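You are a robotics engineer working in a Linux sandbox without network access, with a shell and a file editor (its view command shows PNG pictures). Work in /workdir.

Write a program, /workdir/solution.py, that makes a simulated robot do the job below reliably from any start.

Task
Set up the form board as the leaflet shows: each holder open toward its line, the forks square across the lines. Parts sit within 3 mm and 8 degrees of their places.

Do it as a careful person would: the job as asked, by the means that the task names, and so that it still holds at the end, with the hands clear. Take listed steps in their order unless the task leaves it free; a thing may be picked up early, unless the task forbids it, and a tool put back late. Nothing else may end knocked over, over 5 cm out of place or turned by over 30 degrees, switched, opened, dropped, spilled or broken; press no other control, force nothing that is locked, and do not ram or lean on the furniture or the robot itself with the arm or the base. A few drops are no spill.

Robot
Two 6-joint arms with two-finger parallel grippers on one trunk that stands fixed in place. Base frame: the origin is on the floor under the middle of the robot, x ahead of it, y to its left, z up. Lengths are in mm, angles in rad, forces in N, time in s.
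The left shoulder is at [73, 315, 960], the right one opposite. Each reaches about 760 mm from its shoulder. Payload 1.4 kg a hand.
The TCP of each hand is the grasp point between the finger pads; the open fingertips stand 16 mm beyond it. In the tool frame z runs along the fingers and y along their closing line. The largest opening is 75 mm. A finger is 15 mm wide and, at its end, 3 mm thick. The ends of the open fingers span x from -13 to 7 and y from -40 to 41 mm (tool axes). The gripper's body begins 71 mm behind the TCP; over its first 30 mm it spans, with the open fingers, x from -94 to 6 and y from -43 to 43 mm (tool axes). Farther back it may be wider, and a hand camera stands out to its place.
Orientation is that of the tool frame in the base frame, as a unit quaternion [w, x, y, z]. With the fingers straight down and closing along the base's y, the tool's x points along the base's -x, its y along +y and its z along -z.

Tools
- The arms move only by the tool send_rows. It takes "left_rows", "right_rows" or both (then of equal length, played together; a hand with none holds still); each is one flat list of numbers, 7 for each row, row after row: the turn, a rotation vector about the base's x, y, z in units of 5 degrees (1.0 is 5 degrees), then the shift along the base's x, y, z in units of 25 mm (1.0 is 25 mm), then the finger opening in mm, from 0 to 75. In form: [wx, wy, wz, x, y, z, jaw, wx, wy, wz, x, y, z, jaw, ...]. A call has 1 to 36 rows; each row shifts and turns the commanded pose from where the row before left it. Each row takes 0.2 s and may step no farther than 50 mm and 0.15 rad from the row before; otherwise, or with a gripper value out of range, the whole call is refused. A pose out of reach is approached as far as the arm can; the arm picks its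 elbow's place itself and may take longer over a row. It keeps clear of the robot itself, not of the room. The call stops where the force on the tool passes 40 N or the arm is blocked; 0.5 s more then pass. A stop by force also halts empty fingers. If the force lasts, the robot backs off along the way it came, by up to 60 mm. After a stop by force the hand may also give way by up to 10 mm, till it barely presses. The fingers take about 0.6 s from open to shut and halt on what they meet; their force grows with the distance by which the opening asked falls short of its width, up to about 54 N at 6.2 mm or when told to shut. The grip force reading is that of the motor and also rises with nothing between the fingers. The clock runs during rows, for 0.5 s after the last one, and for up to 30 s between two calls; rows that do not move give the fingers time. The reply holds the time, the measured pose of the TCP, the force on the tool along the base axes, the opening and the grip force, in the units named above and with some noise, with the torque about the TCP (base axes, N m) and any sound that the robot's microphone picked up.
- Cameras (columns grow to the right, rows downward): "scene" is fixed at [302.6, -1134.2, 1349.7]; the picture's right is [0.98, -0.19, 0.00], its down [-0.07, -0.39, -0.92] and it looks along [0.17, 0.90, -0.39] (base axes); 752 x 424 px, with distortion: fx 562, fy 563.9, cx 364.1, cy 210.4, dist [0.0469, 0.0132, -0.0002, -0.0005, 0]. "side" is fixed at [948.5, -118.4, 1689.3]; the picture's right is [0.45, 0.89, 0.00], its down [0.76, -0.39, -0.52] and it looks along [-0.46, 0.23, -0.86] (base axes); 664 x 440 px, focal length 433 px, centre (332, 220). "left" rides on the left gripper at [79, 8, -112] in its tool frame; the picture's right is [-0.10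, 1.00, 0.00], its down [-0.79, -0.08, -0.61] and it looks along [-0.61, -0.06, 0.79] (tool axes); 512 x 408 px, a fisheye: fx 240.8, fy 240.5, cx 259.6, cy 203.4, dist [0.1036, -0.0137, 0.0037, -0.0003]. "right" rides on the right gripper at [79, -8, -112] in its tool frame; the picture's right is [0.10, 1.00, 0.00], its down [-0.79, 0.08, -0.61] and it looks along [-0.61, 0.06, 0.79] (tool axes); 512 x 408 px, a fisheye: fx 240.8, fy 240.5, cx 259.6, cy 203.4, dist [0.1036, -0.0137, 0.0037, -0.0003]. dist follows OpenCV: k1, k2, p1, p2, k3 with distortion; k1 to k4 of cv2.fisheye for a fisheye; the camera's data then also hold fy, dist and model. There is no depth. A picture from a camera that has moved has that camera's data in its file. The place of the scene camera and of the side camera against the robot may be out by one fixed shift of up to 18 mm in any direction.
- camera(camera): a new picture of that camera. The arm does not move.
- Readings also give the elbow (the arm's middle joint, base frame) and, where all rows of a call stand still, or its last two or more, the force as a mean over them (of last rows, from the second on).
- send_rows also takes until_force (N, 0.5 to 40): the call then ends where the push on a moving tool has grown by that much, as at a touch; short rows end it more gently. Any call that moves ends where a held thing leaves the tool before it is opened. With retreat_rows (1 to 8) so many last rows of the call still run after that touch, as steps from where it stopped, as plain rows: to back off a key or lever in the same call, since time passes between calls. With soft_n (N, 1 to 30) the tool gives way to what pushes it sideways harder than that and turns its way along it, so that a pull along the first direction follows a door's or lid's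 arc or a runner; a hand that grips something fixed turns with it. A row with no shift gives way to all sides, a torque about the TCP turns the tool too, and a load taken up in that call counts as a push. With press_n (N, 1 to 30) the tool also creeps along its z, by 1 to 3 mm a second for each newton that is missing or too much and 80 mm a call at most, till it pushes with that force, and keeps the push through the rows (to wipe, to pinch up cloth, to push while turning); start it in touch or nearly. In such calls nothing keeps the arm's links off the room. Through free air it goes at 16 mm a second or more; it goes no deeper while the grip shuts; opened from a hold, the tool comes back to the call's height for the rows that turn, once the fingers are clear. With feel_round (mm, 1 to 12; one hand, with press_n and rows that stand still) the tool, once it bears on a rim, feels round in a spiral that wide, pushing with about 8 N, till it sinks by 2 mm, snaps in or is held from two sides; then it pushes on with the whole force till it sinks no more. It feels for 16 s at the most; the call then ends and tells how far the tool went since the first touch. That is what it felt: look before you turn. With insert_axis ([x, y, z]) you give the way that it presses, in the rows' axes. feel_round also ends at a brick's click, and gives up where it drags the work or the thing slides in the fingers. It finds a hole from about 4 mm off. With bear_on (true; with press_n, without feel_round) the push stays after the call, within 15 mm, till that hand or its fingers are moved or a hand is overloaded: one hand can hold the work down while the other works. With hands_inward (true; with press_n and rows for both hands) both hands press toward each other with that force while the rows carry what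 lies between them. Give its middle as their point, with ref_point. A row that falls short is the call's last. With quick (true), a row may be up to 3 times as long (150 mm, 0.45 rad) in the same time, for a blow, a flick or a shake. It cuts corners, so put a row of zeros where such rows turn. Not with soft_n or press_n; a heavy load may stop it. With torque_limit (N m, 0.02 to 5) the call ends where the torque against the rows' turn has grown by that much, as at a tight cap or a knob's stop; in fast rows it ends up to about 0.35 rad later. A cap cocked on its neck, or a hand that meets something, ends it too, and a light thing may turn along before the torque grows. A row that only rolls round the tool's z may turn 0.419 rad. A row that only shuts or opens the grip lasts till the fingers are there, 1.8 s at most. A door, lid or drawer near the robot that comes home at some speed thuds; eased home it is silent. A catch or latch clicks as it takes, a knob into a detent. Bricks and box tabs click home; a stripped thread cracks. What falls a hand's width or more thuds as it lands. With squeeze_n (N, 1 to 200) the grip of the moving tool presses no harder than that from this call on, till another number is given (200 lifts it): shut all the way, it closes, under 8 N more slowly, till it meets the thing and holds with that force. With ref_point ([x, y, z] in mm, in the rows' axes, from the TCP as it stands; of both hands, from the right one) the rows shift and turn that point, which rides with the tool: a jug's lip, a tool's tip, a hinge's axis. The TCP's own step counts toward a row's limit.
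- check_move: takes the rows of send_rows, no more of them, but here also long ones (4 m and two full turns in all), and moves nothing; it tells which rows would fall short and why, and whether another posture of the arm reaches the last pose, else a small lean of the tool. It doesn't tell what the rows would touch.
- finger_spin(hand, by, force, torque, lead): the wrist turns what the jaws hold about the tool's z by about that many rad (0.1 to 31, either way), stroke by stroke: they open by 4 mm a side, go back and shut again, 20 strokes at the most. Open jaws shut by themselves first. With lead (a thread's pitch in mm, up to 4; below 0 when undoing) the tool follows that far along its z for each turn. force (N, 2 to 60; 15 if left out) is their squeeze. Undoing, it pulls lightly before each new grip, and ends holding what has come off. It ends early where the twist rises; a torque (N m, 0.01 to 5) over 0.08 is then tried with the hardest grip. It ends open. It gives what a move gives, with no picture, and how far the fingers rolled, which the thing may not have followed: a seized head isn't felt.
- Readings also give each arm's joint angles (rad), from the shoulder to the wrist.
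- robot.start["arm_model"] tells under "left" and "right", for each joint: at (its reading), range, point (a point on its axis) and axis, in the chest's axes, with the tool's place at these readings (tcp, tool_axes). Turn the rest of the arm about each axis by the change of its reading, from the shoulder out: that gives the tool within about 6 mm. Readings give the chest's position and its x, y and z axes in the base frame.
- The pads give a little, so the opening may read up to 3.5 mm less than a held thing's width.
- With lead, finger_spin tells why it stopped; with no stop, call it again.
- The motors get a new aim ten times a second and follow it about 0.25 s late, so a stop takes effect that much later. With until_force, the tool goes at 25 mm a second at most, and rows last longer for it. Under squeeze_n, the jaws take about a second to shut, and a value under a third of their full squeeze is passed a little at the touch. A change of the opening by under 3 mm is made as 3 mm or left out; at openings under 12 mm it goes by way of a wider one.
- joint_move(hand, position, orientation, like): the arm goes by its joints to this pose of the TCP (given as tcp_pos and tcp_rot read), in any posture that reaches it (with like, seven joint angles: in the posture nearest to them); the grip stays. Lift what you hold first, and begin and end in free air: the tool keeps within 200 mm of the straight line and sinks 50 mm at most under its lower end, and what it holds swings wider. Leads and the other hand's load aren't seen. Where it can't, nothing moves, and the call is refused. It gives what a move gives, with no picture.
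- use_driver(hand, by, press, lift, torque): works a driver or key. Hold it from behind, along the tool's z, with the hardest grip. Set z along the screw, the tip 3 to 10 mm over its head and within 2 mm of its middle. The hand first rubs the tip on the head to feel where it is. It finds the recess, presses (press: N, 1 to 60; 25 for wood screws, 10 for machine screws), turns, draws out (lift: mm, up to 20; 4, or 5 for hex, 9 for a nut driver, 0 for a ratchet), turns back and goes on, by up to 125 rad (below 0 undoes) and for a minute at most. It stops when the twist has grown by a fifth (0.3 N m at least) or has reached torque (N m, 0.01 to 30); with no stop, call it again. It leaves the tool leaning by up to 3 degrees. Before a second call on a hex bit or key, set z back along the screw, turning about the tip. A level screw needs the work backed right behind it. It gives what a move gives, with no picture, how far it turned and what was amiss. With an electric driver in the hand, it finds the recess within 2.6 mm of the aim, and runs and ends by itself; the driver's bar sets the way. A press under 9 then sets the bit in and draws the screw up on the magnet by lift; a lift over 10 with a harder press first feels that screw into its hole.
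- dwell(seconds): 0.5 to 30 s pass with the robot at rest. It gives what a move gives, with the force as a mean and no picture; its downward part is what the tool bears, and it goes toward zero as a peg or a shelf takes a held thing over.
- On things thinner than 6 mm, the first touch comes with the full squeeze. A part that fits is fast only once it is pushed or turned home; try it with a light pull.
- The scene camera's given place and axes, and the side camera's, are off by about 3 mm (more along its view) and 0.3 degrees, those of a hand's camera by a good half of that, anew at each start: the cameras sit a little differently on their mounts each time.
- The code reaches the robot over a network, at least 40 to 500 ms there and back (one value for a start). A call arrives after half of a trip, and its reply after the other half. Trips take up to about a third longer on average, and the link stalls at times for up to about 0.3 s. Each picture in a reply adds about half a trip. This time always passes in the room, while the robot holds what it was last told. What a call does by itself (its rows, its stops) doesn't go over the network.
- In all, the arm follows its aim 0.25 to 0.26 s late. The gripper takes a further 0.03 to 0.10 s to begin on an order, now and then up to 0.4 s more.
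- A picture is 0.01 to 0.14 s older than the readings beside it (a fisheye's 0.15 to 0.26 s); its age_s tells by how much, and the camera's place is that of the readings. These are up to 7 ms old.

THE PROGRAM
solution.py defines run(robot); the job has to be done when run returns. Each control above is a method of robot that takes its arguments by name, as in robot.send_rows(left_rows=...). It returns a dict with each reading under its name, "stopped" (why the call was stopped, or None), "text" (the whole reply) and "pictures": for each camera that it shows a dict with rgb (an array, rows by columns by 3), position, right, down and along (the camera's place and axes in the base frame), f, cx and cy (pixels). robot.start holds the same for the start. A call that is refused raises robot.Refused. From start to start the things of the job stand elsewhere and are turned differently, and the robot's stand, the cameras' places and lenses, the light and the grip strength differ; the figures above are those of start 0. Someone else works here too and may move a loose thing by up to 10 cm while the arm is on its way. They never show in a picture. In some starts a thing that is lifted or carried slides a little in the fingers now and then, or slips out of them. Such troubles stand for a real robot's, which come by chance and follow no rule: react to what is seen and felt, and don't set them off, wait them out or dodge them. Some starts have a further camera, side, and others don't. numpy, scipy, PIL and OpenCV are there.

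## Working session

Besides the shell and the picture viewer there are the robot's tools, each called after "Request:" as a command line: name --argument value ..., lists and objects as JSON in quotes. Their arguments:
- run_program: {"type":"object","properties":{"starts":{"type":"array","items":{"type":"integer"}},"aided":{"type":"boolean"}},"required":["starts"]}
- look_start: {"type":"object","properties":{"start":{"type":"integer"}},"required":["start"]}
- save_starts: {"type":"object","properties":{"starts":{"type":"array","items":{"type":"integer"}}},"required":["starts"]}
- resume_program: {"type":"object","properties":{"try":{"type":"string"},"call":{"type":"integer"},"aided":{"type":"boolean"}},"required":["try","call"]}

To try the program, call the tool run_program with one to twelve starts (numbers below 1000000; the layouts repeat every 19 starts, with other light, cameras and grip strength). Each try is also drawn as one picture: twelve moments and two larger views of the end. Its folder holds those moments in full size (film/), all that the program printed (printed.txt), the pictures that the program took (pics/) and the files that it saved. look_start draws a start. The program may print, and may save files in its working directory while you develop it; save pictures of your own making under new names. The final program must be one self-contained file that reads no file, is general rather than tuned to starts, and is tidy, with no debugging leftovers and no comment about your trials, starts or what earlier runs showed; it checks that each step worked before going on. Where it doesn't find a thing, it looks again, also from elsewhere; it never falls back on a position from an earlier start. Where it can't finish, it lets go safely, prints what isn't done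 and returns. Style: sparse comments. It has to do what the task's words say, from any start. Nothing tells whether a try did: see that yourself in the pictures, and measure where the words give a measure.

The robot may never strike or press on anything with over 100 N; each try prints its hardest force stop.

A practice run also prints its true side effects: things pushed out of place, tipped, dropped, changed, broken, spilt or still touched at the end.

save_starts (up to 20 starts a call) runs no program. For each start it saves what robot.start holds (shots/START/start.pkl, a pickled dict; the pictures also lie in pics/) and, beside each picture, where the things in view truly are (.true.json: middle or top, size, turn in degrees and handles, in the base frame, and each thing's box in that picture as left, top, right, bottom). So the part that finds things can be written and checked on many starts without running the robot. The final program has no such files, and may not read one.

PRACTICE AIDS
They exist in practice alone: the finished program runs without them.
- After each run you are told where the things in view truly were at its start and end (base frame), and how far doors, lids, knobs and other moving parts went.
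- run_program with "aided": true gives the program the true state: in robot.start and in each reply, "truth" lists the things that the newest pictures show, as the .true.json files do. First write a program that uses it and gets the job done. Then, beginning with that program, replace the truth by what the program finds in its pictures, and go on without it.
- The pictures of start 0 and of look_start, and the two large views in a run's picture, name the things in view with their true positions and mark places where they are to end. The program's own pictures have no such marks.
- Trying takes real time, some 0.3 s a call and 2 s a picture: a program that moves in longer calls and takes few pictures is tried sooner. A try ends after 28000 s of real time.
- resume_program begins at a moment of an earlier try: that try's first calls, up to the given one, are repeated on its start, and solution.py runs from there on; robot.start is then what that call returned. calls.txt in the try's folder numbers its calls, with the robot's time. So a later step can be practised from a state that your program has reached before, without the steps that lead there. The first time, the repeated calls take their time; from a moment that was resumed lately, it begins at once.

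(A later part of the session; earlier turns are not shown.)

```bash
cd /workdir && cat src/80_handling* src/90_job*
```

```text
# ---------------------------------------------------------------- the part in the fingers

def straightened(model, H, grasp):
    """A part's pose in the hand once the fingers have shut on it."""
    H = model.nearest(H, inv(grasp))
    H = moved_about(H, model.centre, np.r_[rotvec(align(H[:3, :3] @ grasp[:3, 1], (0, 1, 0))), 0, 0, 0])
    return shift((0, -carry(H, grasp[:3, 3])[1], 0)) @ H


# when a held part is looked at: how freely its pose follows the picture, and how much better a slid pose must match
LOOKS = {"gripped": (1.0, 0.2), "carried": (0.3, 0.12), "missed": (1.0, 0.03)}


def fit_in_hand(patch, H, freedom, resting, random):
    """A held part's pose if it has stayed near H and if it has slid, and how much better the second matches."""
    model, view = patch.model, patch.view
    tool, y = view.tool, np.array([0, 1.0, 0])
    sight = unit((carry(H, model.centre) - view.mount[:3, 3]) * (1, 0, 1))

    def spread(askew, *ways):
        return np.diag(np.square([askew, 1e-3, askew, 0.1, 0.8, 0.1])) + sum(np.outer(w, w) for w in ways)

    def shifts(along, across):
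        return np.r_[0, 0, 0, along * sight], np.r_[0, 0, 0, across * np.cross(sight, y)]

    def change(poses, start, covariance):
        steps = np.concatenate([rotvec(poses[..., :3, :3] @ start[:3, :3].T), carry(poses, model.centre) - carry(start, model.centre)], -1)
        return steps @ np.linalg.inv(np.linalg.cholesky(covariance)).T

    def refined(start, covariance):
        def pulls(T):
            tip = carry(T, -PIN_LENGTH * UP)
            rows = np.linalg.solve(np.linalg.cholesky(covariance), np.kron(np.eye(2), tool[:3, :3].T))
            touch = resting * np.r_[np.cross(tip - carry(T, model.centre), UP), UP, -0.7 - tip[2]]
            return np.vstack([np.c_[rows, -change(inv(tool) @ T, start, covariance)], touch])
        return inv(tool) @ polish([patch], tool @ start, np.diag(np.repeat([0.1, 5.0], 3) ** 2), pulls)[0]

    def best(seeds, covariance, steps, counts):
        def score(poses, coarse=0):
            return match([patch], tool @ poses, coarse) - 0.03 * np.log1p(norm(change(poses, H, covariance)) ** 2 / 2)
        found, values = climb(score, seeds, model.centre, np.array(steps), random, counts, 2)
        return found[0], values[0]

    pivot = np.r_[y, np.cross(y, carry(H, model.centre) - PAD_MIDDLE)]
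    sink = np.r_[0, 0, 0, tool[2, :3] * (1, 0, 1)]
    flips = H @ model.lookalikes
    flips = flips[np.abs(flips[:, 1, :3] @ H[1, :3]) > 0.9] if model.symmetry else flips
    slides = random.normal(size=(500, 3)) * random.uniform(0, 2, (500, 1)) * (0.3, 4, 1)
    slides = moved_about(H, carry(inv(H), PAD_MIDDLE), slides @ np.array([np.r_[y, 0, 0, 0], sink, np.r_[0, 0, 0, np.cross(y, sink[3:])]]))
    slid, gain = best(np.concatenate([flips, slides]), spread(0.02, 0.1 * pivot, 3 * sink, *shifts(0.8, 1.5)),
                      (0.015, 0.08, 0.015, 1.5, 0.6, 1.5), (40, 20, 10, 5, 3, 2, 2))
    gain -= best(np.tile(H, (4, 1, 1)), spread(0.015, 0.015 * pivot, *shifts(0.8, 1)), (0.015, 0.015, 0.015, 0.7, 0.8, 0.7), (4, 4, 3, 2, 2))[1]
    stayed = refined(H, spread(0.015, 0.015 * pivot, *shifts(0.8, 1.5)) * freedom ** 2)
    return stayed, refined(slid, spread(0.04, 0.04 * pivot, *shifts(1.0, 2))), gain


# ---------------------------------------------------------------- picking and placing

class Dropped(Exception):
    pass


# a try at a hole: how far aside along the camera's view, then the heights and radii of the circles on the way down
NARROW, WIDE = ((17, 9, 3, -4), (1, 3, 3, 0.5)), ((17, 8, 4, 0, -4, -4), (0, 2, 4, 6, 3, 0))
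TRIES = [(0, NARROW), (0, WIDE), (4, NARROW), (-4, NARROW), (8, WIDE), (-8, WIDE)]


class Handler(Planner):
    def above(self, arm, tool, way, jaw):
        """The lowest posture on the way up from a tool pose that is in free air."""
        q = arm.solve(shift(way * np.arange(25, 116, 10.0)[:, None]) @ tool)
        q = q[np.logical_and.accumulate(joint_room(q) > 0.005)]
        if not len(q):
            return arm.solve(tool)
        return q[np.minimum(self.room(arm, q, self.ground(), jaw, self.load(arm), self.parked(arm.partner)), 14).argmax()]

    def rise(self, arm, way):
        q = self.above(arm, arm.tool, way, arm.width)
        if np.isfinite(q).all():
            arm.glide(arm.links(q)[0])

    def opening_at(self, arm, tool, width, ground, picking):
        """The opening to use at a tool pose, or None if there is no room there or on the way down to it."""
        cost, opening = self.strain(arm, tool[None], np.array([width]), ground, picking, True)
        way = shift(way_up(tool) * np.arange(10, 61, 10.0)[:, None]) @ tool
        if np.isfinite(cost[0]) and ground.room(carry(way, np.vstack([finger_points(opening[0]), BODY_POINTS]))).min() > 0:
            return opening[0]
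        self.failed_poses.append((arm, tool))
        self.log('no room at tool pose', cost)  #dev

    def check_hold(self):
        if self.hold.arm.width < 4:
            raise Dropped

    def look_at_hold(self, when, resting=False):
        """Measures how the part lies in the fingers; resting, its pin stands on the board."""
        self.check_hold()
        arm, part, H = self.hold
        model, view = part.model, self.picture(arm)
        self.read_views([view])
        patch = Patch(view, carry(view.tool @ H, model.centre), model.reach + 20, part.colour, self.things())
        freedom, margin = LOOKS[when]
        stayed, slid, gain = fit_in_hand(patch, H, freedom, resting, self.random)
        self.hold = Hold(arm, part, slid if gain > margin else stayed)
        self.log_hold(view, patch, H, when, slid, gain)  #dev
        view.evidence.cover(view, model, view.tool @ self.hold.H)
        if view.sure:
            self.review(view)

    def fetch(self, step):
        """Grips the part and lifts it; nothing is held afterwards if the step has to be planned anew."""
        arm, part, model, planned = step.arm, step.part, step.part.model, step.part.T
        if not self.go(arm, self.above(arm, step.pick, way_up(step.pick), step.opening), step.opening):
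            self.log('no way to the pick')  #dev
            return self.failed_poses.append((arm, step.pick))
        self.look(arm)
        if part not in self.parts:
            return
        self.refit(part, search=part.fit.lead < CLEAR_LEAD)
        self.log_part('before pick', part)  #dev
        if np.any(np.greater(model.apart(part.T, planned), (10, 0.3))):
            return
        tool = model.nearest(part.T, planned) @ inv(planned) @ step.pick
        opening = self.opening_at(arm, tool, span(model, inv(part.T) @ tool), self.ground(part), True)
        if opening is None:
            return
        way = way_up(tool)
        arm.glide(shift(way * max(way @ (arm.tool - tool)[:3, 3] - 10, 10)) @ tool, tool, jaw=opening, speed=70)
        arm.settle(tool, PAD_MIDDLE, 1.2, 2)
        H = straightened(model, inv(arm.tool) @ part.T, step.grasp)
        self.log('at grasp', untwist(inv(tool) @ arm.tool) * np.repeat([57.3, 1], 3), 'opening %.0f' % opening)  #dev
        arm.grip(0)
        grasps = grasps_of(model)
        width = grasps.widths[norm((grasps.tools - step.grasp).reshape(-1, 16)).argmin()]
        self.log('gripped', arm.width, 'of', width)  #dev
        if not width - 5 < arm.width < width + (7 if model is POST else 2.5):
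            part.failures += 1
            self.failed_poses.append((arm, tool))
            return self.release(arm, part, opening, False)
        self.hold, part.T = Hold(arm, part, H), None
        self.look_at_hold("gripped")
        self.rise(arm, UP)
        self.check_hold()

    def release(self, arm, part, opening, seated):
        """Opens the fingers, takes them off the part and looks at it."""
        arm.grip(opening)
        if arm.width < opening - 4:
            arm.grip(opening + 4)
        self.hold, part.since = None, next(self.numbers)
        self.rise(arm, way_up(arm.tool))
        self.look(arm)
        if part in self.parts:
            self.refit(part)
            self.log_part('released', part)  #dev
            if not seated or hole_of(part.model, part.T) is None:
                self.inspect([part])

    def tool_for(self, target):
        """The nearest tool pose that has the held part at the target."""
        arm, part, H = self.hold
        return part.model.nearest(target, arm.tool @ H) @ inv(H)

    def height(self):
        return (self.hold.arm.tool @ self.hold.H)[2, 3]

    def insert(self, target):
        """Lowers the pins into their holes in small circles, and tries again where they meet the board."""
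        arm = self.hold.arm
        for aside, (heights, radii) in TRIES:
            first = self.tool_for(target)
            tool = shift(aside * unit((first[:3, :3] @ arm.given_mount[:3, 2]) * (1, 1, 0))) @ first
            way = shift(UP * np.array(heights)[:, None]) @ tool
            arm.glide(shift(UP * max(self.height() - PIN_LENGTH - 12, 2)) @ way[0], way[0], speed=60)
            arm.settle(way[0], carry(self.hold.H, -PIN_LENGTH * UP), 1.5, 2)
            self.log('over', carry(arm.tool @ self.hold.H, -PIN_LENGTH * UP) - target[:3, 3])  #dev
            arm.wiggle(way, radii)
            self.log('down', carry(arm.tool @ self.hold.H, np.zeros(3)) - target[:3, 3], arm.force)  #dev
            if 3 < self.height() < 10.5:
                arm.wiggle(shift(-UP * np.array([[4], [10], [12], [4]])) @ first, (0, 3, 3, 0))
                self.log('pushed', carry(arm.tool @ self.hold.H, np.zeros(3)) - target[:3, 3], arm.force)  #dev
            self.check_hold()
            if self.height() > 4.5:
                self.look_at_hold("missed", resting=self.height() > 10.5)
            if self.height() < 6:
                return True
            arm.glide(shift(UP * (PIN_LENGTH + 8 - self.height())) @ arm.tool, speed=40, free=False)
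            if angle(self.tool_for(target)[:3, 2], first[:3, 2]) > 0.12:
                return None
        return False

    def set_down(self, target):
        """Puts the held part at the target. True: done; None: to be planned anew; False: the pins would not go in."""
        arm, part, H = self.hold
        model, seat = part.model, hole_of(part.model, target) is not None
        cost, tools, _ = self.options(arm, model, target, inv(H)[None], self.ground(), False)
        if not np.isfinite(cost[0]) or not self.go(arm, self.above(arm, tools[0], UP, arm.width), 0):
            self.log('no way to the place', cost)  #dev
            return self.failed_poses.extend((arm, T @ inv(H)) for T in (spins(model, target) if model.symmetry else tools @ H))
        self.look_at_hold("carried")
        tool = self.tool_for(target)
        opening = self.opening_at(arm, tool, span(model, inv(self.hold.H)), self.ground(), False)
        if opening is None or not self.is_free(model, target, self.ground(), 1.5) or angle(tool[:3, 2], tools[0, :3, 2]) > 0.25:
            return None
        if seat:
            done = self.insert(target)
            if not done:
                self.rise(arm, UP)
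                return done
        else:
            arm.glide(shift(UP * 15) @ tool, shift(UP * 5) @ tool, speed=60)
            arm.glide(shift(-UP * 2.5) @ tool, speed=25, free=False)
        self.check_hold()
        part.T = target
        self.release(arm, part, opening, seat)
        return True

    def anywhere(self):
        """A pose in which the held part just touches free ground, however it is turned."""
        arm, part, H = self.hold
        T = arm.links(self.postures(arm, 900))[0] @ H
        P = carry(T, part.model.few_points)
        T = shift(-UP * (P[..., 2] - self.station.top(P)).min(1)[:, None]) @ T
        T = T[(np.abs(T[:, :3, 3] - (0, 0, 0)) < (120, 470, 70)).all(1)]
        cost = self.strain(arm, T @ inv(H), np.full(len(T), span(part.model, inv(H))), self.ground(), False)[0]
        room = self.ground().room(T[:, None, :3, 3] * (1, 1, 0) + 40 * SIGHTS[::8] * (1, 1, 0) + 12 * UP).min(1, initial=9)
        order = np.argsort(cost - 0.3 * room)
        return next((T[k] for k in order if np.isfinite(cost[k]) and self.is_free(part.model, T[k], self.ground(), 12)), None)

    def deliver(self, target, goal):
        """Gets the held part out of the hand: at the target, else on its way to the goal, else anywhere."""
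        for attempt in range(9):
            if attempt or target is None:
                step = self.plan([self.hold.part], goal, self.hold) if attempt < 5 and goal is not None else None
                target = step.target if step else self.anywhere()
                self.log('replanned', None if target is None else target[:3, 3], step and step.cost)  #dev
            done = None if target is None else self.set_down(target)
            if done:
                return
            if done is False:
                self.hold.part.failures += 1
                goal = None
        self.let_go()

    def let_go(self):
        """Lowers the held part onto what is below it and opens the fingers."""
        arm, part, H = self.hold
        P = carry(arm.tool, np.vstack([self.load(arm), finger_points(arm.width), BODY_POINTS]))
        arm.glide(shift(-UP * np.clip((P[:, 2] - self.ground().top(P)).min(), 0, 250)) @ arm.tool, speed=50, free=False)
        part.T = arm.tool @ H
        self.release(arm, part, arm.width + 14, False)


# ---------------------------------------------------------------- the job

def sits(part, colour, place):
    return part.colour == colour and part.T is not None and np.all(np.less(part.model.apart(part.T, place), (2.4, rad(5.5))))


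class Job(Handler):
    def open_places(self):
        return [(colour, T) for colour, T in PLACES if not any(sits(p, colour, T) for p in self.parts)]

    def loose(self, colour=None):
        return [p for p in self.parts if colour in (None, p.colour) and not any(sits(p, *place) for place in PLACES)]

    def clearing(self, spots, keep):
        """A step that takes a loose part away from the spots."""
        def gap(T):
            return norm((T[:3, 3] - spots)[:, :2]).min()

        for part in sorted((p for p in self.loose() if p not in keep and gap(p.T) < 110), key=lambda p: gap(p.T))[:3]:
            ground = self.ground(part)
            picks = self.picks(part, ground)
            steps = [step._replace(cost=step.cost + extra + moves) for T, extra, moves in self.waysides(part, ground, 60)
                     if gap(T) > 120 for step in [self.best_step(part, picks, T, ground)] if np.isfinite(step.cost)]
            if steps:
                return min(steps, key=lambda s: s.cost)

    def advance(self, colour, goal):
        """Makes one move towards filling a place; False if none is found."""
        if not self.loose(colour):
            self.search(colour)
            return bool(self.loose(colour))
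        parts = self.loose(colour)
        step = self.plan(parts, goal)
        if step is None:
            blocked = not any(self.is_free(p.model, goal, self.ground(p), 1.5) for p in parts)
            step = self.clearing(np.array([goal[:3, 3]] + ([] if blocked else [p.centre for p in parts])), [] if blocked else parts)
            goal = None
        self.log_step(colour, goal, step)  #dev
        if step is None:
            self.failed_poses = []
            self.inspect(parts)
            return False
        self.fetch(step)
        if self.hold:
            self.deliver(step.target, goal)
        return True

    def recover(self, goal):
        """Gets back into free air after a stop or a drop."""
        if self.hold and self.hold.arm.width < 4:
            self.forget(self.hold.part, self.hold.arm.tool[:3, 3], next(self.numbers))
            self.hold = None
        for arm in self.arms:
            if np.abs(arm.q - self.parked(arm)).max() > 0.1:
                self.rise(arm, UP)
                if not self.hold:
                    self.look(arm)
        if self.hold:
            self.look_at_hold("missed")
            self.deliver(None, goal)

    def guarded(self, action, *arguments, goal=None):
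        """Does something; after a stop or a drop it recovers and returns None."""
        try:
            return action(*arguments)
        except (Stopped, Dropped) as trouble:
            self.log('TROUBLE', repr(trouble))  #dev
            reason = trouble
        for attempt in range(5):
            try:
                return self.recover(None if attempt else goal)
            except (Stopped, Dropped) as trouble:
                self.log('TROUBLE again', repr(trouble))  #dev
                reason = trouble
        raise Unfinished(f"the arm did not get free ({reason})")

    def fill(self, colour, goal):
        idle, self.failed_poses = 0, []
        for _ in range(14):
            if idle >= 2 or any(sits(p, colour, goal) for p in self.parts):
                break
            idle += self.guarded(self.advance, colour, goal, goal=goal) is False

    def work(self):
        self.find_board()
        self.guarded(self.survey, self.bench_points(), 1.1, 6)
        self.take_stock()
        self.log_stock()  #dev
        for colour in STOCK:
            if self.missing(colour) > 0:
                self.guarded(self.search, colour)
        self.guarded(self.inspect, [p for p in self.parts if p.fit.lead < CLEAR_LEAD])
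        for _ in range(3):
            for colour, goal in sorted(self.open_places(), key=lambda p: (list(STOCK).index(p[0]), -p[1][0, 3])):
                self.fill(colour, goal)
            self.guarded(self.inspect, [p for p in self.parts if BOARD.distance(p.centre * (1, 1, 0)) <= 0])
            self.log_stock()  #dev
            if not self.open_places():
                break

    def finish(self):
        if self.hold:
            self.let_go()
        for arm in sorted(self.arms, key=lambda a: -np.abs(a.q - self.parked(a)).max()):
            self.park(arm)


def run(robot):
    job = Job(robot)
    for action in (job.work, lambda: job.guarded(job.finish), job.finish):
        try:
            action()
        except (Unfinished, Stopped, Dropped, robot.Refused) as reason:
            print("Stopped early:", reason)
    for colour, T in job.open_places():
        print(f"Not done: the {colour} {MODELS[colour].kind} at ({T[0, 3]:.0f}, {T[1, 3]:.0f}) on the board")
```

```bash
cd /workdir && cat src/60_workplace* src/65_lookout*
```

```text
# ---------------------------------------------------------------- getting about and looking

class Unfinished(Exception):
    pass


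class Workplace:
    """The arms and what is known of the bench."""

    def __init__(self, robot):
        self.robot = robot
        self.arms = [Arm(robot, "right"), Arm(robot, "left")]
        self.arms[0].partner, self.arms[1].partner = self.arms[::-1]
        self.parts, self.views, self.failed_poses, self.leaflet, self.hold = [], [], [], None, None
        self.solids, self.station, self.grounds = [], None, {}
        self.random, self.numbers = np.random.default_rng(1), itertools.count()

    def set_station(self):
        arm = self.arms[0]
        self.solids = [BENCH] + STATION + [SHOULDER_PLATE.moved(arm.root(arm.x) @ shift(-arm.root_in_base))]
        self.solids += [] if self.leaflet is None else [LEAFLET.moved(self.leaflet)]
        self.station = Ground([([s], np.eye(4)) for s in self.solids])
        self.grounds = {}

    def things(self, without=None):
        return [(p.model, p.T) for p in self.parts if p is not without and p.T is not None]

    def ground(self, without=None):
        things = self.things(without)
        key = b"".join(T.tobytes() for _, T in things)
        if key not in self.grounds:
            self.grounds = dict(list(self.grounds.items())[-1:])
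            self.grounds[key] = Ground([(m.solids, T) for m, T in things], self.station)
        return self.grounds[key]

    def room(self, arm, q, ground, jaw, load=None, other=None):
        """The least room that the arm has in postures q, with a load given as points in the tool's frame."""
        tool, links = arm.links(q)
        near = finger_points(jaw) if load is None else np.vstack([finger_points(jaw), load])
        room = np.minimum(ground.room(carry(tool, near)).min(-1), ground.room(carry(tool, BODY_POINTS)).min(-1) - 4)
        room = np.minimum(room, ground.link_room(links[..., 5:, :]).min(-1))
        bulk = arm.bulk(q)
        if self.leaflet is None:
            room = np.minimum(room, LEAFLET_ZONE.distance(bulk).min(-1) - 45)
        there = arm.partner.bulk(arm.partner.q if other is None else other)
        return np.minimum(room, norm(bulk[..., None, :] - there).min((-1, -2)) - 105)

    def parked(self, arm):
        return inverse(arm.side, pose(rot(UP * 0.9 * arm.side) @ rot((0, -0.25, 0)) @ FINGERS_DOWN, (200, 260 * arm.side, 40)))

    def postures(self, arm, count, heights=(95, 230)):
        """Random postures with the hand over the bench, fingers roughly down."""
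        u = self.random.uniform
        n = 6 * count
        yaw, reach = u(-1.5, 1.5, n), np.sqrt(u(140 ** 2, 560 ** 2, n))
        R = rot(UP * yaw[:, None]) @ rot(np.c_[u(-0.5, 0.5, n), u(-0.8, 0.35, n), np.zeros(n)])
        R = R @ rot(UP * u(-1.8, 1.8, (n, 1))) @ FINGERS_DOWN
        p = arm.root(arm.x)[:3, 3] * (1, 1, 0) + np.c_[reach * np.cos(yaw), reach * np.sin(yaw), u(*heights, n)]
        q = arm.solve(pose(R, p), rough=True)
        return q[(joint_room(q) > 0.12) & (p[:, 0] > (-150 if self.hold else -260))][:count]

    def load(self, arm):
        if self.hold and self.hold.arm is arm:
            return carry(self.hold.H, self.hold.part.model.few_points)

    def route(self, arm, goal, jaw):
        """Postures that lead to the goal through free air, or None."""
        if not np.isfinite(goal).all():
            return None
        ground, load, jaw = self.ground(), self.load(arm), max(jaw, arm.width)
        ends = np.array([arm.q, goal])
        need = self.room(arm, ends, ground, jaw, load) - 1

        def spare(stops):
            stops = [arm.q] + list(stops) + [goal]
            q = np.vstack([np.linspace(a, b, int(np.abs(b - a).max() / 0.025) + 2) for a, b in zip(stops[:-1], stops[1:])])
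            from_ends = norm(arm.links(q)[0][:, None, :3, 3] - arm.links(ends)[0][:, :3, 3])
            return (self.room(arm, q, ground, jaw, load) - np.minimum((need + 0.1 * from_ends).min(1), 14)).min()

        options = [[]]
        for height in (30, 70, 120):
            lifted = arm.solve(shift(UP * height) @ arm.links(ends)[0], rough=True)
            lifted = [q for q in lifted if joint_room(q) > 0.03]
            options += [[q] for q in lifted] + [lifted]
        via = self.postures(arm, 400, (110, 300))
        via = via[np.argsort(norm((via[:, None] - ends) * (1, 1, 1, 0.6, 0.5, 0.3)).sum(1))[:25]]
        options += [[q] for q in via] + [lifted[:1] + [q] + lifted[1:] for q in via[:12]]
        return next((stops + [goal] for stops in options if spare(stops) >= 0), None)

    def go(self, arm, goal, jaw):
        """Moves an arm to a posture, the other arm out of the way first."""
        self.park(arm.partner)
        stops = self.route(arm, goal, jaw)
        if stops is not None:
            arm.travel(stops, jaw=jaw)
        return np.abs(arm.q - goal).max() < 0.08

    def park(self, arm):
        if np.abs(arm.q - self.parked(arm)).max() > 0.1:
            stops = self.route(arm, self.parked(arm), arm.jaw)
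            if stops is None:
                raise Unfinished(f"the {arm.name} arm has no free way back")
            arm.travel(stops)

    def picture(self, arm, reply=None):
        view = arm.look(self.things(), self.hold and (self.hold.part.model, self.hold.H), reply)
        view.balls, view.number = arm.partner.bulk(arm.partner.q), next(self.numbers)
        self.log_view(view)  #dev
        if view.sure and not self.hold:
            self.views = self.views[-44:] + [view]
        return view

    def look(self, arm):
        return self.picture(arm)

    def find_board(self):
        """Finds the board in a start picture, or else from postures high over the bench."""
        tries = [(arm, None) for arm in self.arms]
        tries += [(arm, (r, yaw)) for arm in self.arms for r in (300, 380) for yaw in (0.8, 0.4, 1.1)]
        for arm, where in tries:
            if where:
                other = arm.partner
                other.travel([self.parked(other)])
                R = rot(-UP * arm.side * where[1])
                arm.travel([inverse(arm.side, pose(R @ rot((0, -0.2, 0)) @ FINGERS_DOWN, R @ (where[0], 0, 20)))])
            if self.picture(arm, None if where else self.robot.start).placed:
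                arm.partner.adopt(arm)
                return self.set_station()
        raise Unfinished("the board was not found")

    def sight(self, arm, cameras, P, ground):
        """How well each camera pose shows each point, from 0 to 1."""
        X = carry(inv(cameras), P)
        uv, reach = arm.lens.project(X), norm(X)
        at = np.clip(uv.astype(int), 0, arm.lens.size - 1)
        rays = unit(cameras[:, None, :3, 3] - P)
        seen = arm.lens.inside(uv, 25) & arm.open_view[at[..., 1], at[..., 0]] & ground.in_sight(P, rays)
        return seen * np.minimum((270 / reach) ** 2, 1) * np.clip(rays[..., 2] * 2.2 - 0.45, 0, 1)

    def viewpoints(self, arm, count=500, heights=(95, 230)):
        q = self.postures(arm, count, heights)
        q = q[self.room(arm, q, self.ground(), 75, other=self.parked(arm.partner)) > 19]
        return q, arm.links(q)[0] @ arm.mount(arm.x)

    def go_and_look(self, arm, q, worth):
        """Looks from the best posture that can be reached."""
        detour = (np.abs(q - arm.q) * (1, 1, 1, 0.7, 0.7, 0.5)).max(1)
        for k in np.argsort(-worth / (1 + 0.25 * detour))[:6]:
            if worth[k] > 0 and self.go(arm, q[k], 75):
                return self.look(arm)

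    def survey(self, P, need, least=3.0, most=12, until=lambda: False):
        """Takes pictures till the points have been seen as well as needed, as far as they can be."""
        need, eyes = need * np.ones(len(P)), []
        for arm in sorted(self.arms, key=lambda a: -np.abs(a.q - self.parked(a)).max()):
            mine = arm.side * (P[:, 1] - (self.arms[0].root(self.arms[0].x)[1, 3] + 300)) > -60
            for _ in range(most):
                q, cameras = self.viewpoints(arm)
                if len(arm.fixes) < 2:
                    worth = self.sight(arm, cameras, HOLE_MARKS + (0, 0, 5), self.ground()).sum(1) * least
                else:
                    worth = np.minimum(self.sight(arm, cameras, P[mine], self.ground()), np.minimum(need[mine], 0.7)).sum(1)
                if not len(q) or worth.max() < least or until():
                    break
                novelty = np.min([ramp(norm(cameras[:, :3, 3] - eye), -50, 130) for eye in eyes] + [np.ones(len(q))], axis=0)
                view = self.go_and_look(arm, q, worth * novelty)
                if view and view.sure:
                    eyes.append(view.T[:3, 3])
                    need = np.maximum(need - np.minimum(self.sight(arm, view.T[None], P, self.ground())[0], 0.7), 0)

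    def bench_points(self, step=28):
        P = np.stack(np.meshgrid(np.arange(-195, 320, step), np.arange(-620, 621, step), [0.0]), -1).reshape(-1, 3)
        P[:, 2] = self.station.top(P) + 12
        reach = np.min([norm((P - a.root(a.x)[:3, 3])[:, :2]) for a in self.arms], axis=0)
        return P[(P[:, 2] < 14) & (P[:, 2] > TABLE) & (reach < 740)]

# ---------------------------------------------------------------- keeping track of the parts

Fit = collections.namedtuple("Fit", "T covariance value inside edges lead")
CLEAR_LEAD = 0.12


class Part:
    def __init__(self, colour, fit, since):
        self.colour, self.model, self.since = colour, MODELS[colour], since
        self.failures = self.relays = 0
        self.take(fit)

    def take(self, fit):
        self.fit, self.T = fit, fit.T

    @property
    def centre(self):
        return carry(self.T, self.model.centre)


class Lookout(Workplace):
    def __init__(self, robot):
        super().__init__(robot)
        self.stocked, self.lost = False, {}

    def read_views(self, views):
        for view in views:
            view.evidence = Evidence(view, self.solids, view.balls)

    def find_leaflet(self):
        """Lays the leaflet's foot where no picture shows the mat, with mat round it."""
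        cells = np.stack(np.meshgrid(np.arange(100, 500, 3.0), np.arange(-480, 480, 3.0), [TABLE], indexing="ij"), -1)[:, :, 0]
        mat = np.zeros(cells.shape[:2], np.float32)
        for view in self.views:
            seen = view.evidence.maps["mat"] * view.evidence.bench / np.float32(100)
            uv = view.project(cells)
            mat += sample(seen, uv) * view.lens.inside(uv) * (norm(cells - view.T[:3, 3]) < 600)
        mat = cv2.GaussianBlur(ramp(mat, 0.3, 1), (0, 0), 1)

        def border(out):
            return np.array([(-out, y, 0) for y in np.linspace(-210, 210, 43)]
                            + [(x, s * (210 + out), 0) for s in (1, -1) for x in np.arange(0, 90, 6)])

        def score(T):
            def seen(P):
                return sample(mat, ((carry(T, P)[..., :2] - cells[0, 0, :2]) / 3)[..., ::-1]).mean(1)
            return seen(border(5)) + seen(border(16)) - 2 * seen(border(-5)) - 2 * seen(border(-25) + (10, 0, 0))

        best, spread = np.array([230, 0, 0.0]), np.array([90, 170, 0.45])
        for k in range(7):
            tried = best + self.random.uniform(-1, 1, (3000 if k else 12000, 3)) * spread * 0.45 ** k
            T = pose(rot(UP * tried[:, 2:]), tried * (1, 1, 0))
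            value = score(T)
            best = tried[value.argmax()]
        if value.max() > 0.6:
            self.leaflet = T[value.argmax()]
            self.set_station()

    def best_views(self, views, centre, things, count=4):
        """The pictures that show a place best, from different sides, oldest first; the newest is preferred."""
        P = centre + 9 * np.vstack([np.eye(3), -np.eye(3)[:2], np.zeros(3)])
        rays = unit(np.array([v.T[:3, 3] for v in views]) - centre)
        worth = np.array([self.shown(v, P, things).mean() ** 2 * min((230 / norm(v.T[:3, 3] - centre)) ** 2, 1.3) for v in views])
        chosen, least = [], 0.12 * worth.max()
        worth[-1] *= 2
        while len(chosen) < count and worth.max() > least:
            chosen.append(worth.argmax())
            worth *= np.clip(angle(rays, rays[chosen[-1]]) / 0.6, 0.3, 1)
            worth[chosen] = 0
        return [views[k] for k in sorted(chosen)]

    @staticmethod
    def shown(view, P, things=()):
        at = np.clip(np.rint(view.project(P)).astype(int), 0, view.lens.size - 1)
        return view.unhidden(P, things) & (view.evidence.front[at[..., 1], at[..., 0]] > norm(P - view.T[:3, 3]) - 3)

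    def fit(self, colour, centre, views, things, guess=None, search=False, loyalty=0):
        """The pose of a part near a place: searched among all poses, or only near a guess, which loyalty favours."""
        model = MODELS[colour]
        patches = [Patch(v, centre, model.reach + 18, colour, things) for v in views]
        bearing = [s for s in self.solids if s.distance(centre) < model.radius + 25]

        def score(T, coarse=0):
            gap = support_gap(model, T, bearing)
            unlikely = np.minimum(0.03 * np.maximum(gap - 1.5, 0), 0.4) + 0.06 * np.maximum(-gap - 1.5, 0)
            return match(patches, T, coarse) - unlikely * (0.4 if coarse else 1)

        if guess is None or search:
            T = seeds_near(model, centre, self.random)
            T, _ = climb(score, T, model.centre, np.repeat([0.3, 4], 3), self.random, (90, 50, 30, 16, 8, 5), 4)
            best = T[distinct(model, T, 3)] if guess is None else np.array([T[0], guess])
            T = np.concatenate([best[1:], best[0] @ model.lookalikes])
            T, value = climb(score, T, model.centre, np.repeat([0.12, 2.5], 3), self.random, (26, 14, 8, 6, 5, 4), 2, 24)
        else:
            T, value = climb(score, guess[None], model.centre, np.repeat([0.06, 2], 3), self.random, (1,) * 6, 2, 50)
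        rivals = [k for k in distinct(model, T, 3) if value[k] > value[0] - 0.2]
        prior = np.diag(np.repeat([0.08, 4.0], 3) ** 2)
        fits = [polish(patches, T[k], prior, resting_pulls(model, bearing)) for k in rivals]
        poses = np.array([f[0] for f in fits])
        values = np.maximum(score(poses), value[rivals] - 0.03)
        best = (values if guess is None else values + loyalty * (model.apart(poses, guess)[1] < 0.3)).argmax()
        inside, edges, seen = sum(p.worth * np.array(p.measure(fits[best][0][None]))[:, 0] for p in patches)
        lead = values[best] - np.max(np.delete(values, best), initial=values[best] - 0.25)
        return Fit(*fits[best], values[best], inside / (seen + 0.05), edges / (seen + 0.05), lead)

    def candidates(self, colour, views):
        """Places where patches of a colour in the pictures agree, with their votes."""
        found = [(v.T[:3, 3], ray, reach) for v in views for ray, reach in zip(*blobs(v, colour))]
        if not found:
            return []
        heights = np.arange(-10, {"orange": 36, "black": 14}.get(colour, 24), 3.0)
        P = np.array([eye + np.outer(reach + heights / ray[2], ray) for eye, ray, reach in found])
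        above = P[..., 2] - self.station.top(P)
        votes, weight = np.zeros(P.shape[:2]), np.full(P.shape[:2], 0.3)
        for v in views:
            worth = self.shown(v, P) * np.minimum((260 / norm(P - v.T[:3, 3])) ** 2, 1)
            votes += worth * sample(cv2.blur(v.evidence.hints(colour) / np.float32(100), (5, 5)), v.project(P))
            weight += worth
        votes = votes / weight - 0.002 * np.abs(above - 18) - 2 * ((above < 2) | (above > 70))
        best = votes.argmax(1)
        return sorted(((votes[i, k], P[i, k], found[i][0]) for i, k in enumerate(best)), key=lambda c: -c[0])

    def explained(self, P, eye):
        """Whether a known part lies on the line from the eye through the point."""
        rays = unit(P + 2.5 * np.vstack([np.eye(3), -np.eye(3)]) - eye)
        return any(np.isfinite(depth(m.solids, carry(inv(T), eye), rays @ T[:3, :3])).any()
                   for m, T in self.things() if norm(np.cross(rays[0], carry(T, m.middle) - eye)) < m.radius + 5)

    def missing(self, colour):
        return STOCK[colour] - sum(p.colour == colour for p in self.parts)

    def detect(self, views, colours=("red", "blue", "yellow", "green", "orange", "black", "white")):
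        """Adds the parts of these colours that the pictures show and that are not known yet."""
        for colour in colours:
            tried = []
            for vote, P, eye in self.candidates(colour, views):
                surplus = self.missing(colour) <= 0
                if vote < (0.4 if surplus else 0.08) or len(tried) > 12:
                    break
                if self.explained(P, eye) or any(norm(P - Q) < 9 for Q in tried):
                    continue
                tried.append(P)
                chosen = self.best_views(views, P, self.things())
                fit = chosen and self.fit(colour, P, chosen, self.things())
                if fit and self.believable(colour, fit) and fit.value > 0.55 * surplus:
                    self.parts.append(Part(colour, fit, views[0].number))

    def believable(self, colour, fit, part=None):
        mine = carry(fit.T, MODELS[colour].few_points)
        overlap = max((np.mean(distance(m.solids, carry(inv(T), mine)) < -1) for m, T in self.things(part)), default=0)
        return fit.value > 0.3 and fit.inside + 0.6 * fit.edges > 0.36 and overlap < 0.1

    def views_since(self, number):
        return [v for v in self.views if v.number >= number]

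    def refit(self, part, search=False):
        views = self.views_since(part.since)
        views = views and self.best_views(views, part.centre, self.things(part))
        if views:
            loyalty = 0.15 * (hole_of(part.model, part.T) is not None)
            part.take(self.fit(part.colour, part.centre, views, self.things(part), part.T, search, loyalty))

    def take_stock(self):
        """Reads the pictures so far: the leaflet's place, then the parts."""
        for view in self.views:
            view.arm.replace(view, self.things())
        self.read_views(self.views)
        self.find_leaflet()
        self.read_views(self.views)
        self.detect(self.views)
        for view in self.views:
            view.arm.replace(view, self.things())
        for part in self.parts:
            self.refit(part, search=part.fit.lead < CLEAR_LEAD)
        self.stocked = True

    def forget(self, part, where, since):
        self.parts.remove(part)
        self.lost[part.colour] = where, since

    def review(self, view):
        """Follows what a new picture shows to have changed."""
        for part in [p for p in self.parts if p.T is not None and p.since <= view.number]:
            things = self.things(part)
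            if norm(part.centre - view.T[:3, 3]) > 340 or self.shown(view, carry(part.T, part.model.hull), things).mean() < 0.3:
                continue
            patch = Patch(view, part.centre, part.model.reach + 4, part.colour, things)
            inside, edges, seen = np.ravel(patch.measure(part.T[None], 1))
            if seen < 0.6 or (inside + 0.6 * edges) / seen > 0.5 * min(part.fit.value, 1):
                continue
            fit = self.fit(part.colour, part.centre, [view], things, part.T, True)
            self.log('review', part.colour, part.centre, np.array([inside, edges, seen, part.fit.value]), np.array(fit[2:]), np.array(part.model.apart(fit.T, part.T)))  #dev
            if not self.believable(part.colour, fit, part):
                if fit.inside < -0.15 or inside / seen < -0.3:
                    self.forget(part, part.centre, view.number)
            elif fit.value > inside + 0.6 * edges + 0.35 and np.any(np.greater(part.model.apart(fit.T, part.T), (5, 0.3))):
                part.take(fit)
                part.since = view.number
        self.detect([view])

    def look(self, arm):
        view = self.picture(arm)
        if self.stocked:
            self.read_views([view])
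            if view.sure:
                self.review(view)
        return view

    def search(self, colour):
        """Looks for a part: round where it was last seen, then all over the bench."""
        where, since = self.lost.pop(colour, (None, 0))
        P, known = self.bench_points(20), self.missing(colour)
        areas = [] if where is None else [P[norm((P - where)[:, :2]) < r] for r in (115, 240)]
        for area in areas + [P]:
            since = next(self.numbers) if area is P else since
            self.survey(area, 1.1, max(len(area) / 150, 2), until=lambda: self.missing(colour) < known)
            if self.missing(colour) >= known and self.views_since(since):
                self.detect(self.views_since(since), [colour])
            if self.missing(colour) < known:
                return

    def inspect(self, parts):
        """Looks at parts afresh, from more than one side."""
        if parts:
            since = next(self.numbers)
            self.survey(np.array([p.centre + (0, 0, p.model.reach) for p in parts]), 1.1, 0.25, 5)
            for part in parts:
                views = self.views_since(since)
                if part in self.parts and views and self.best_views(views, part.centre, self.things(part)):
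                    part.since = since
                    self.refit(part, search=True)
                    self.log_part('inspected', part)  #dev
```

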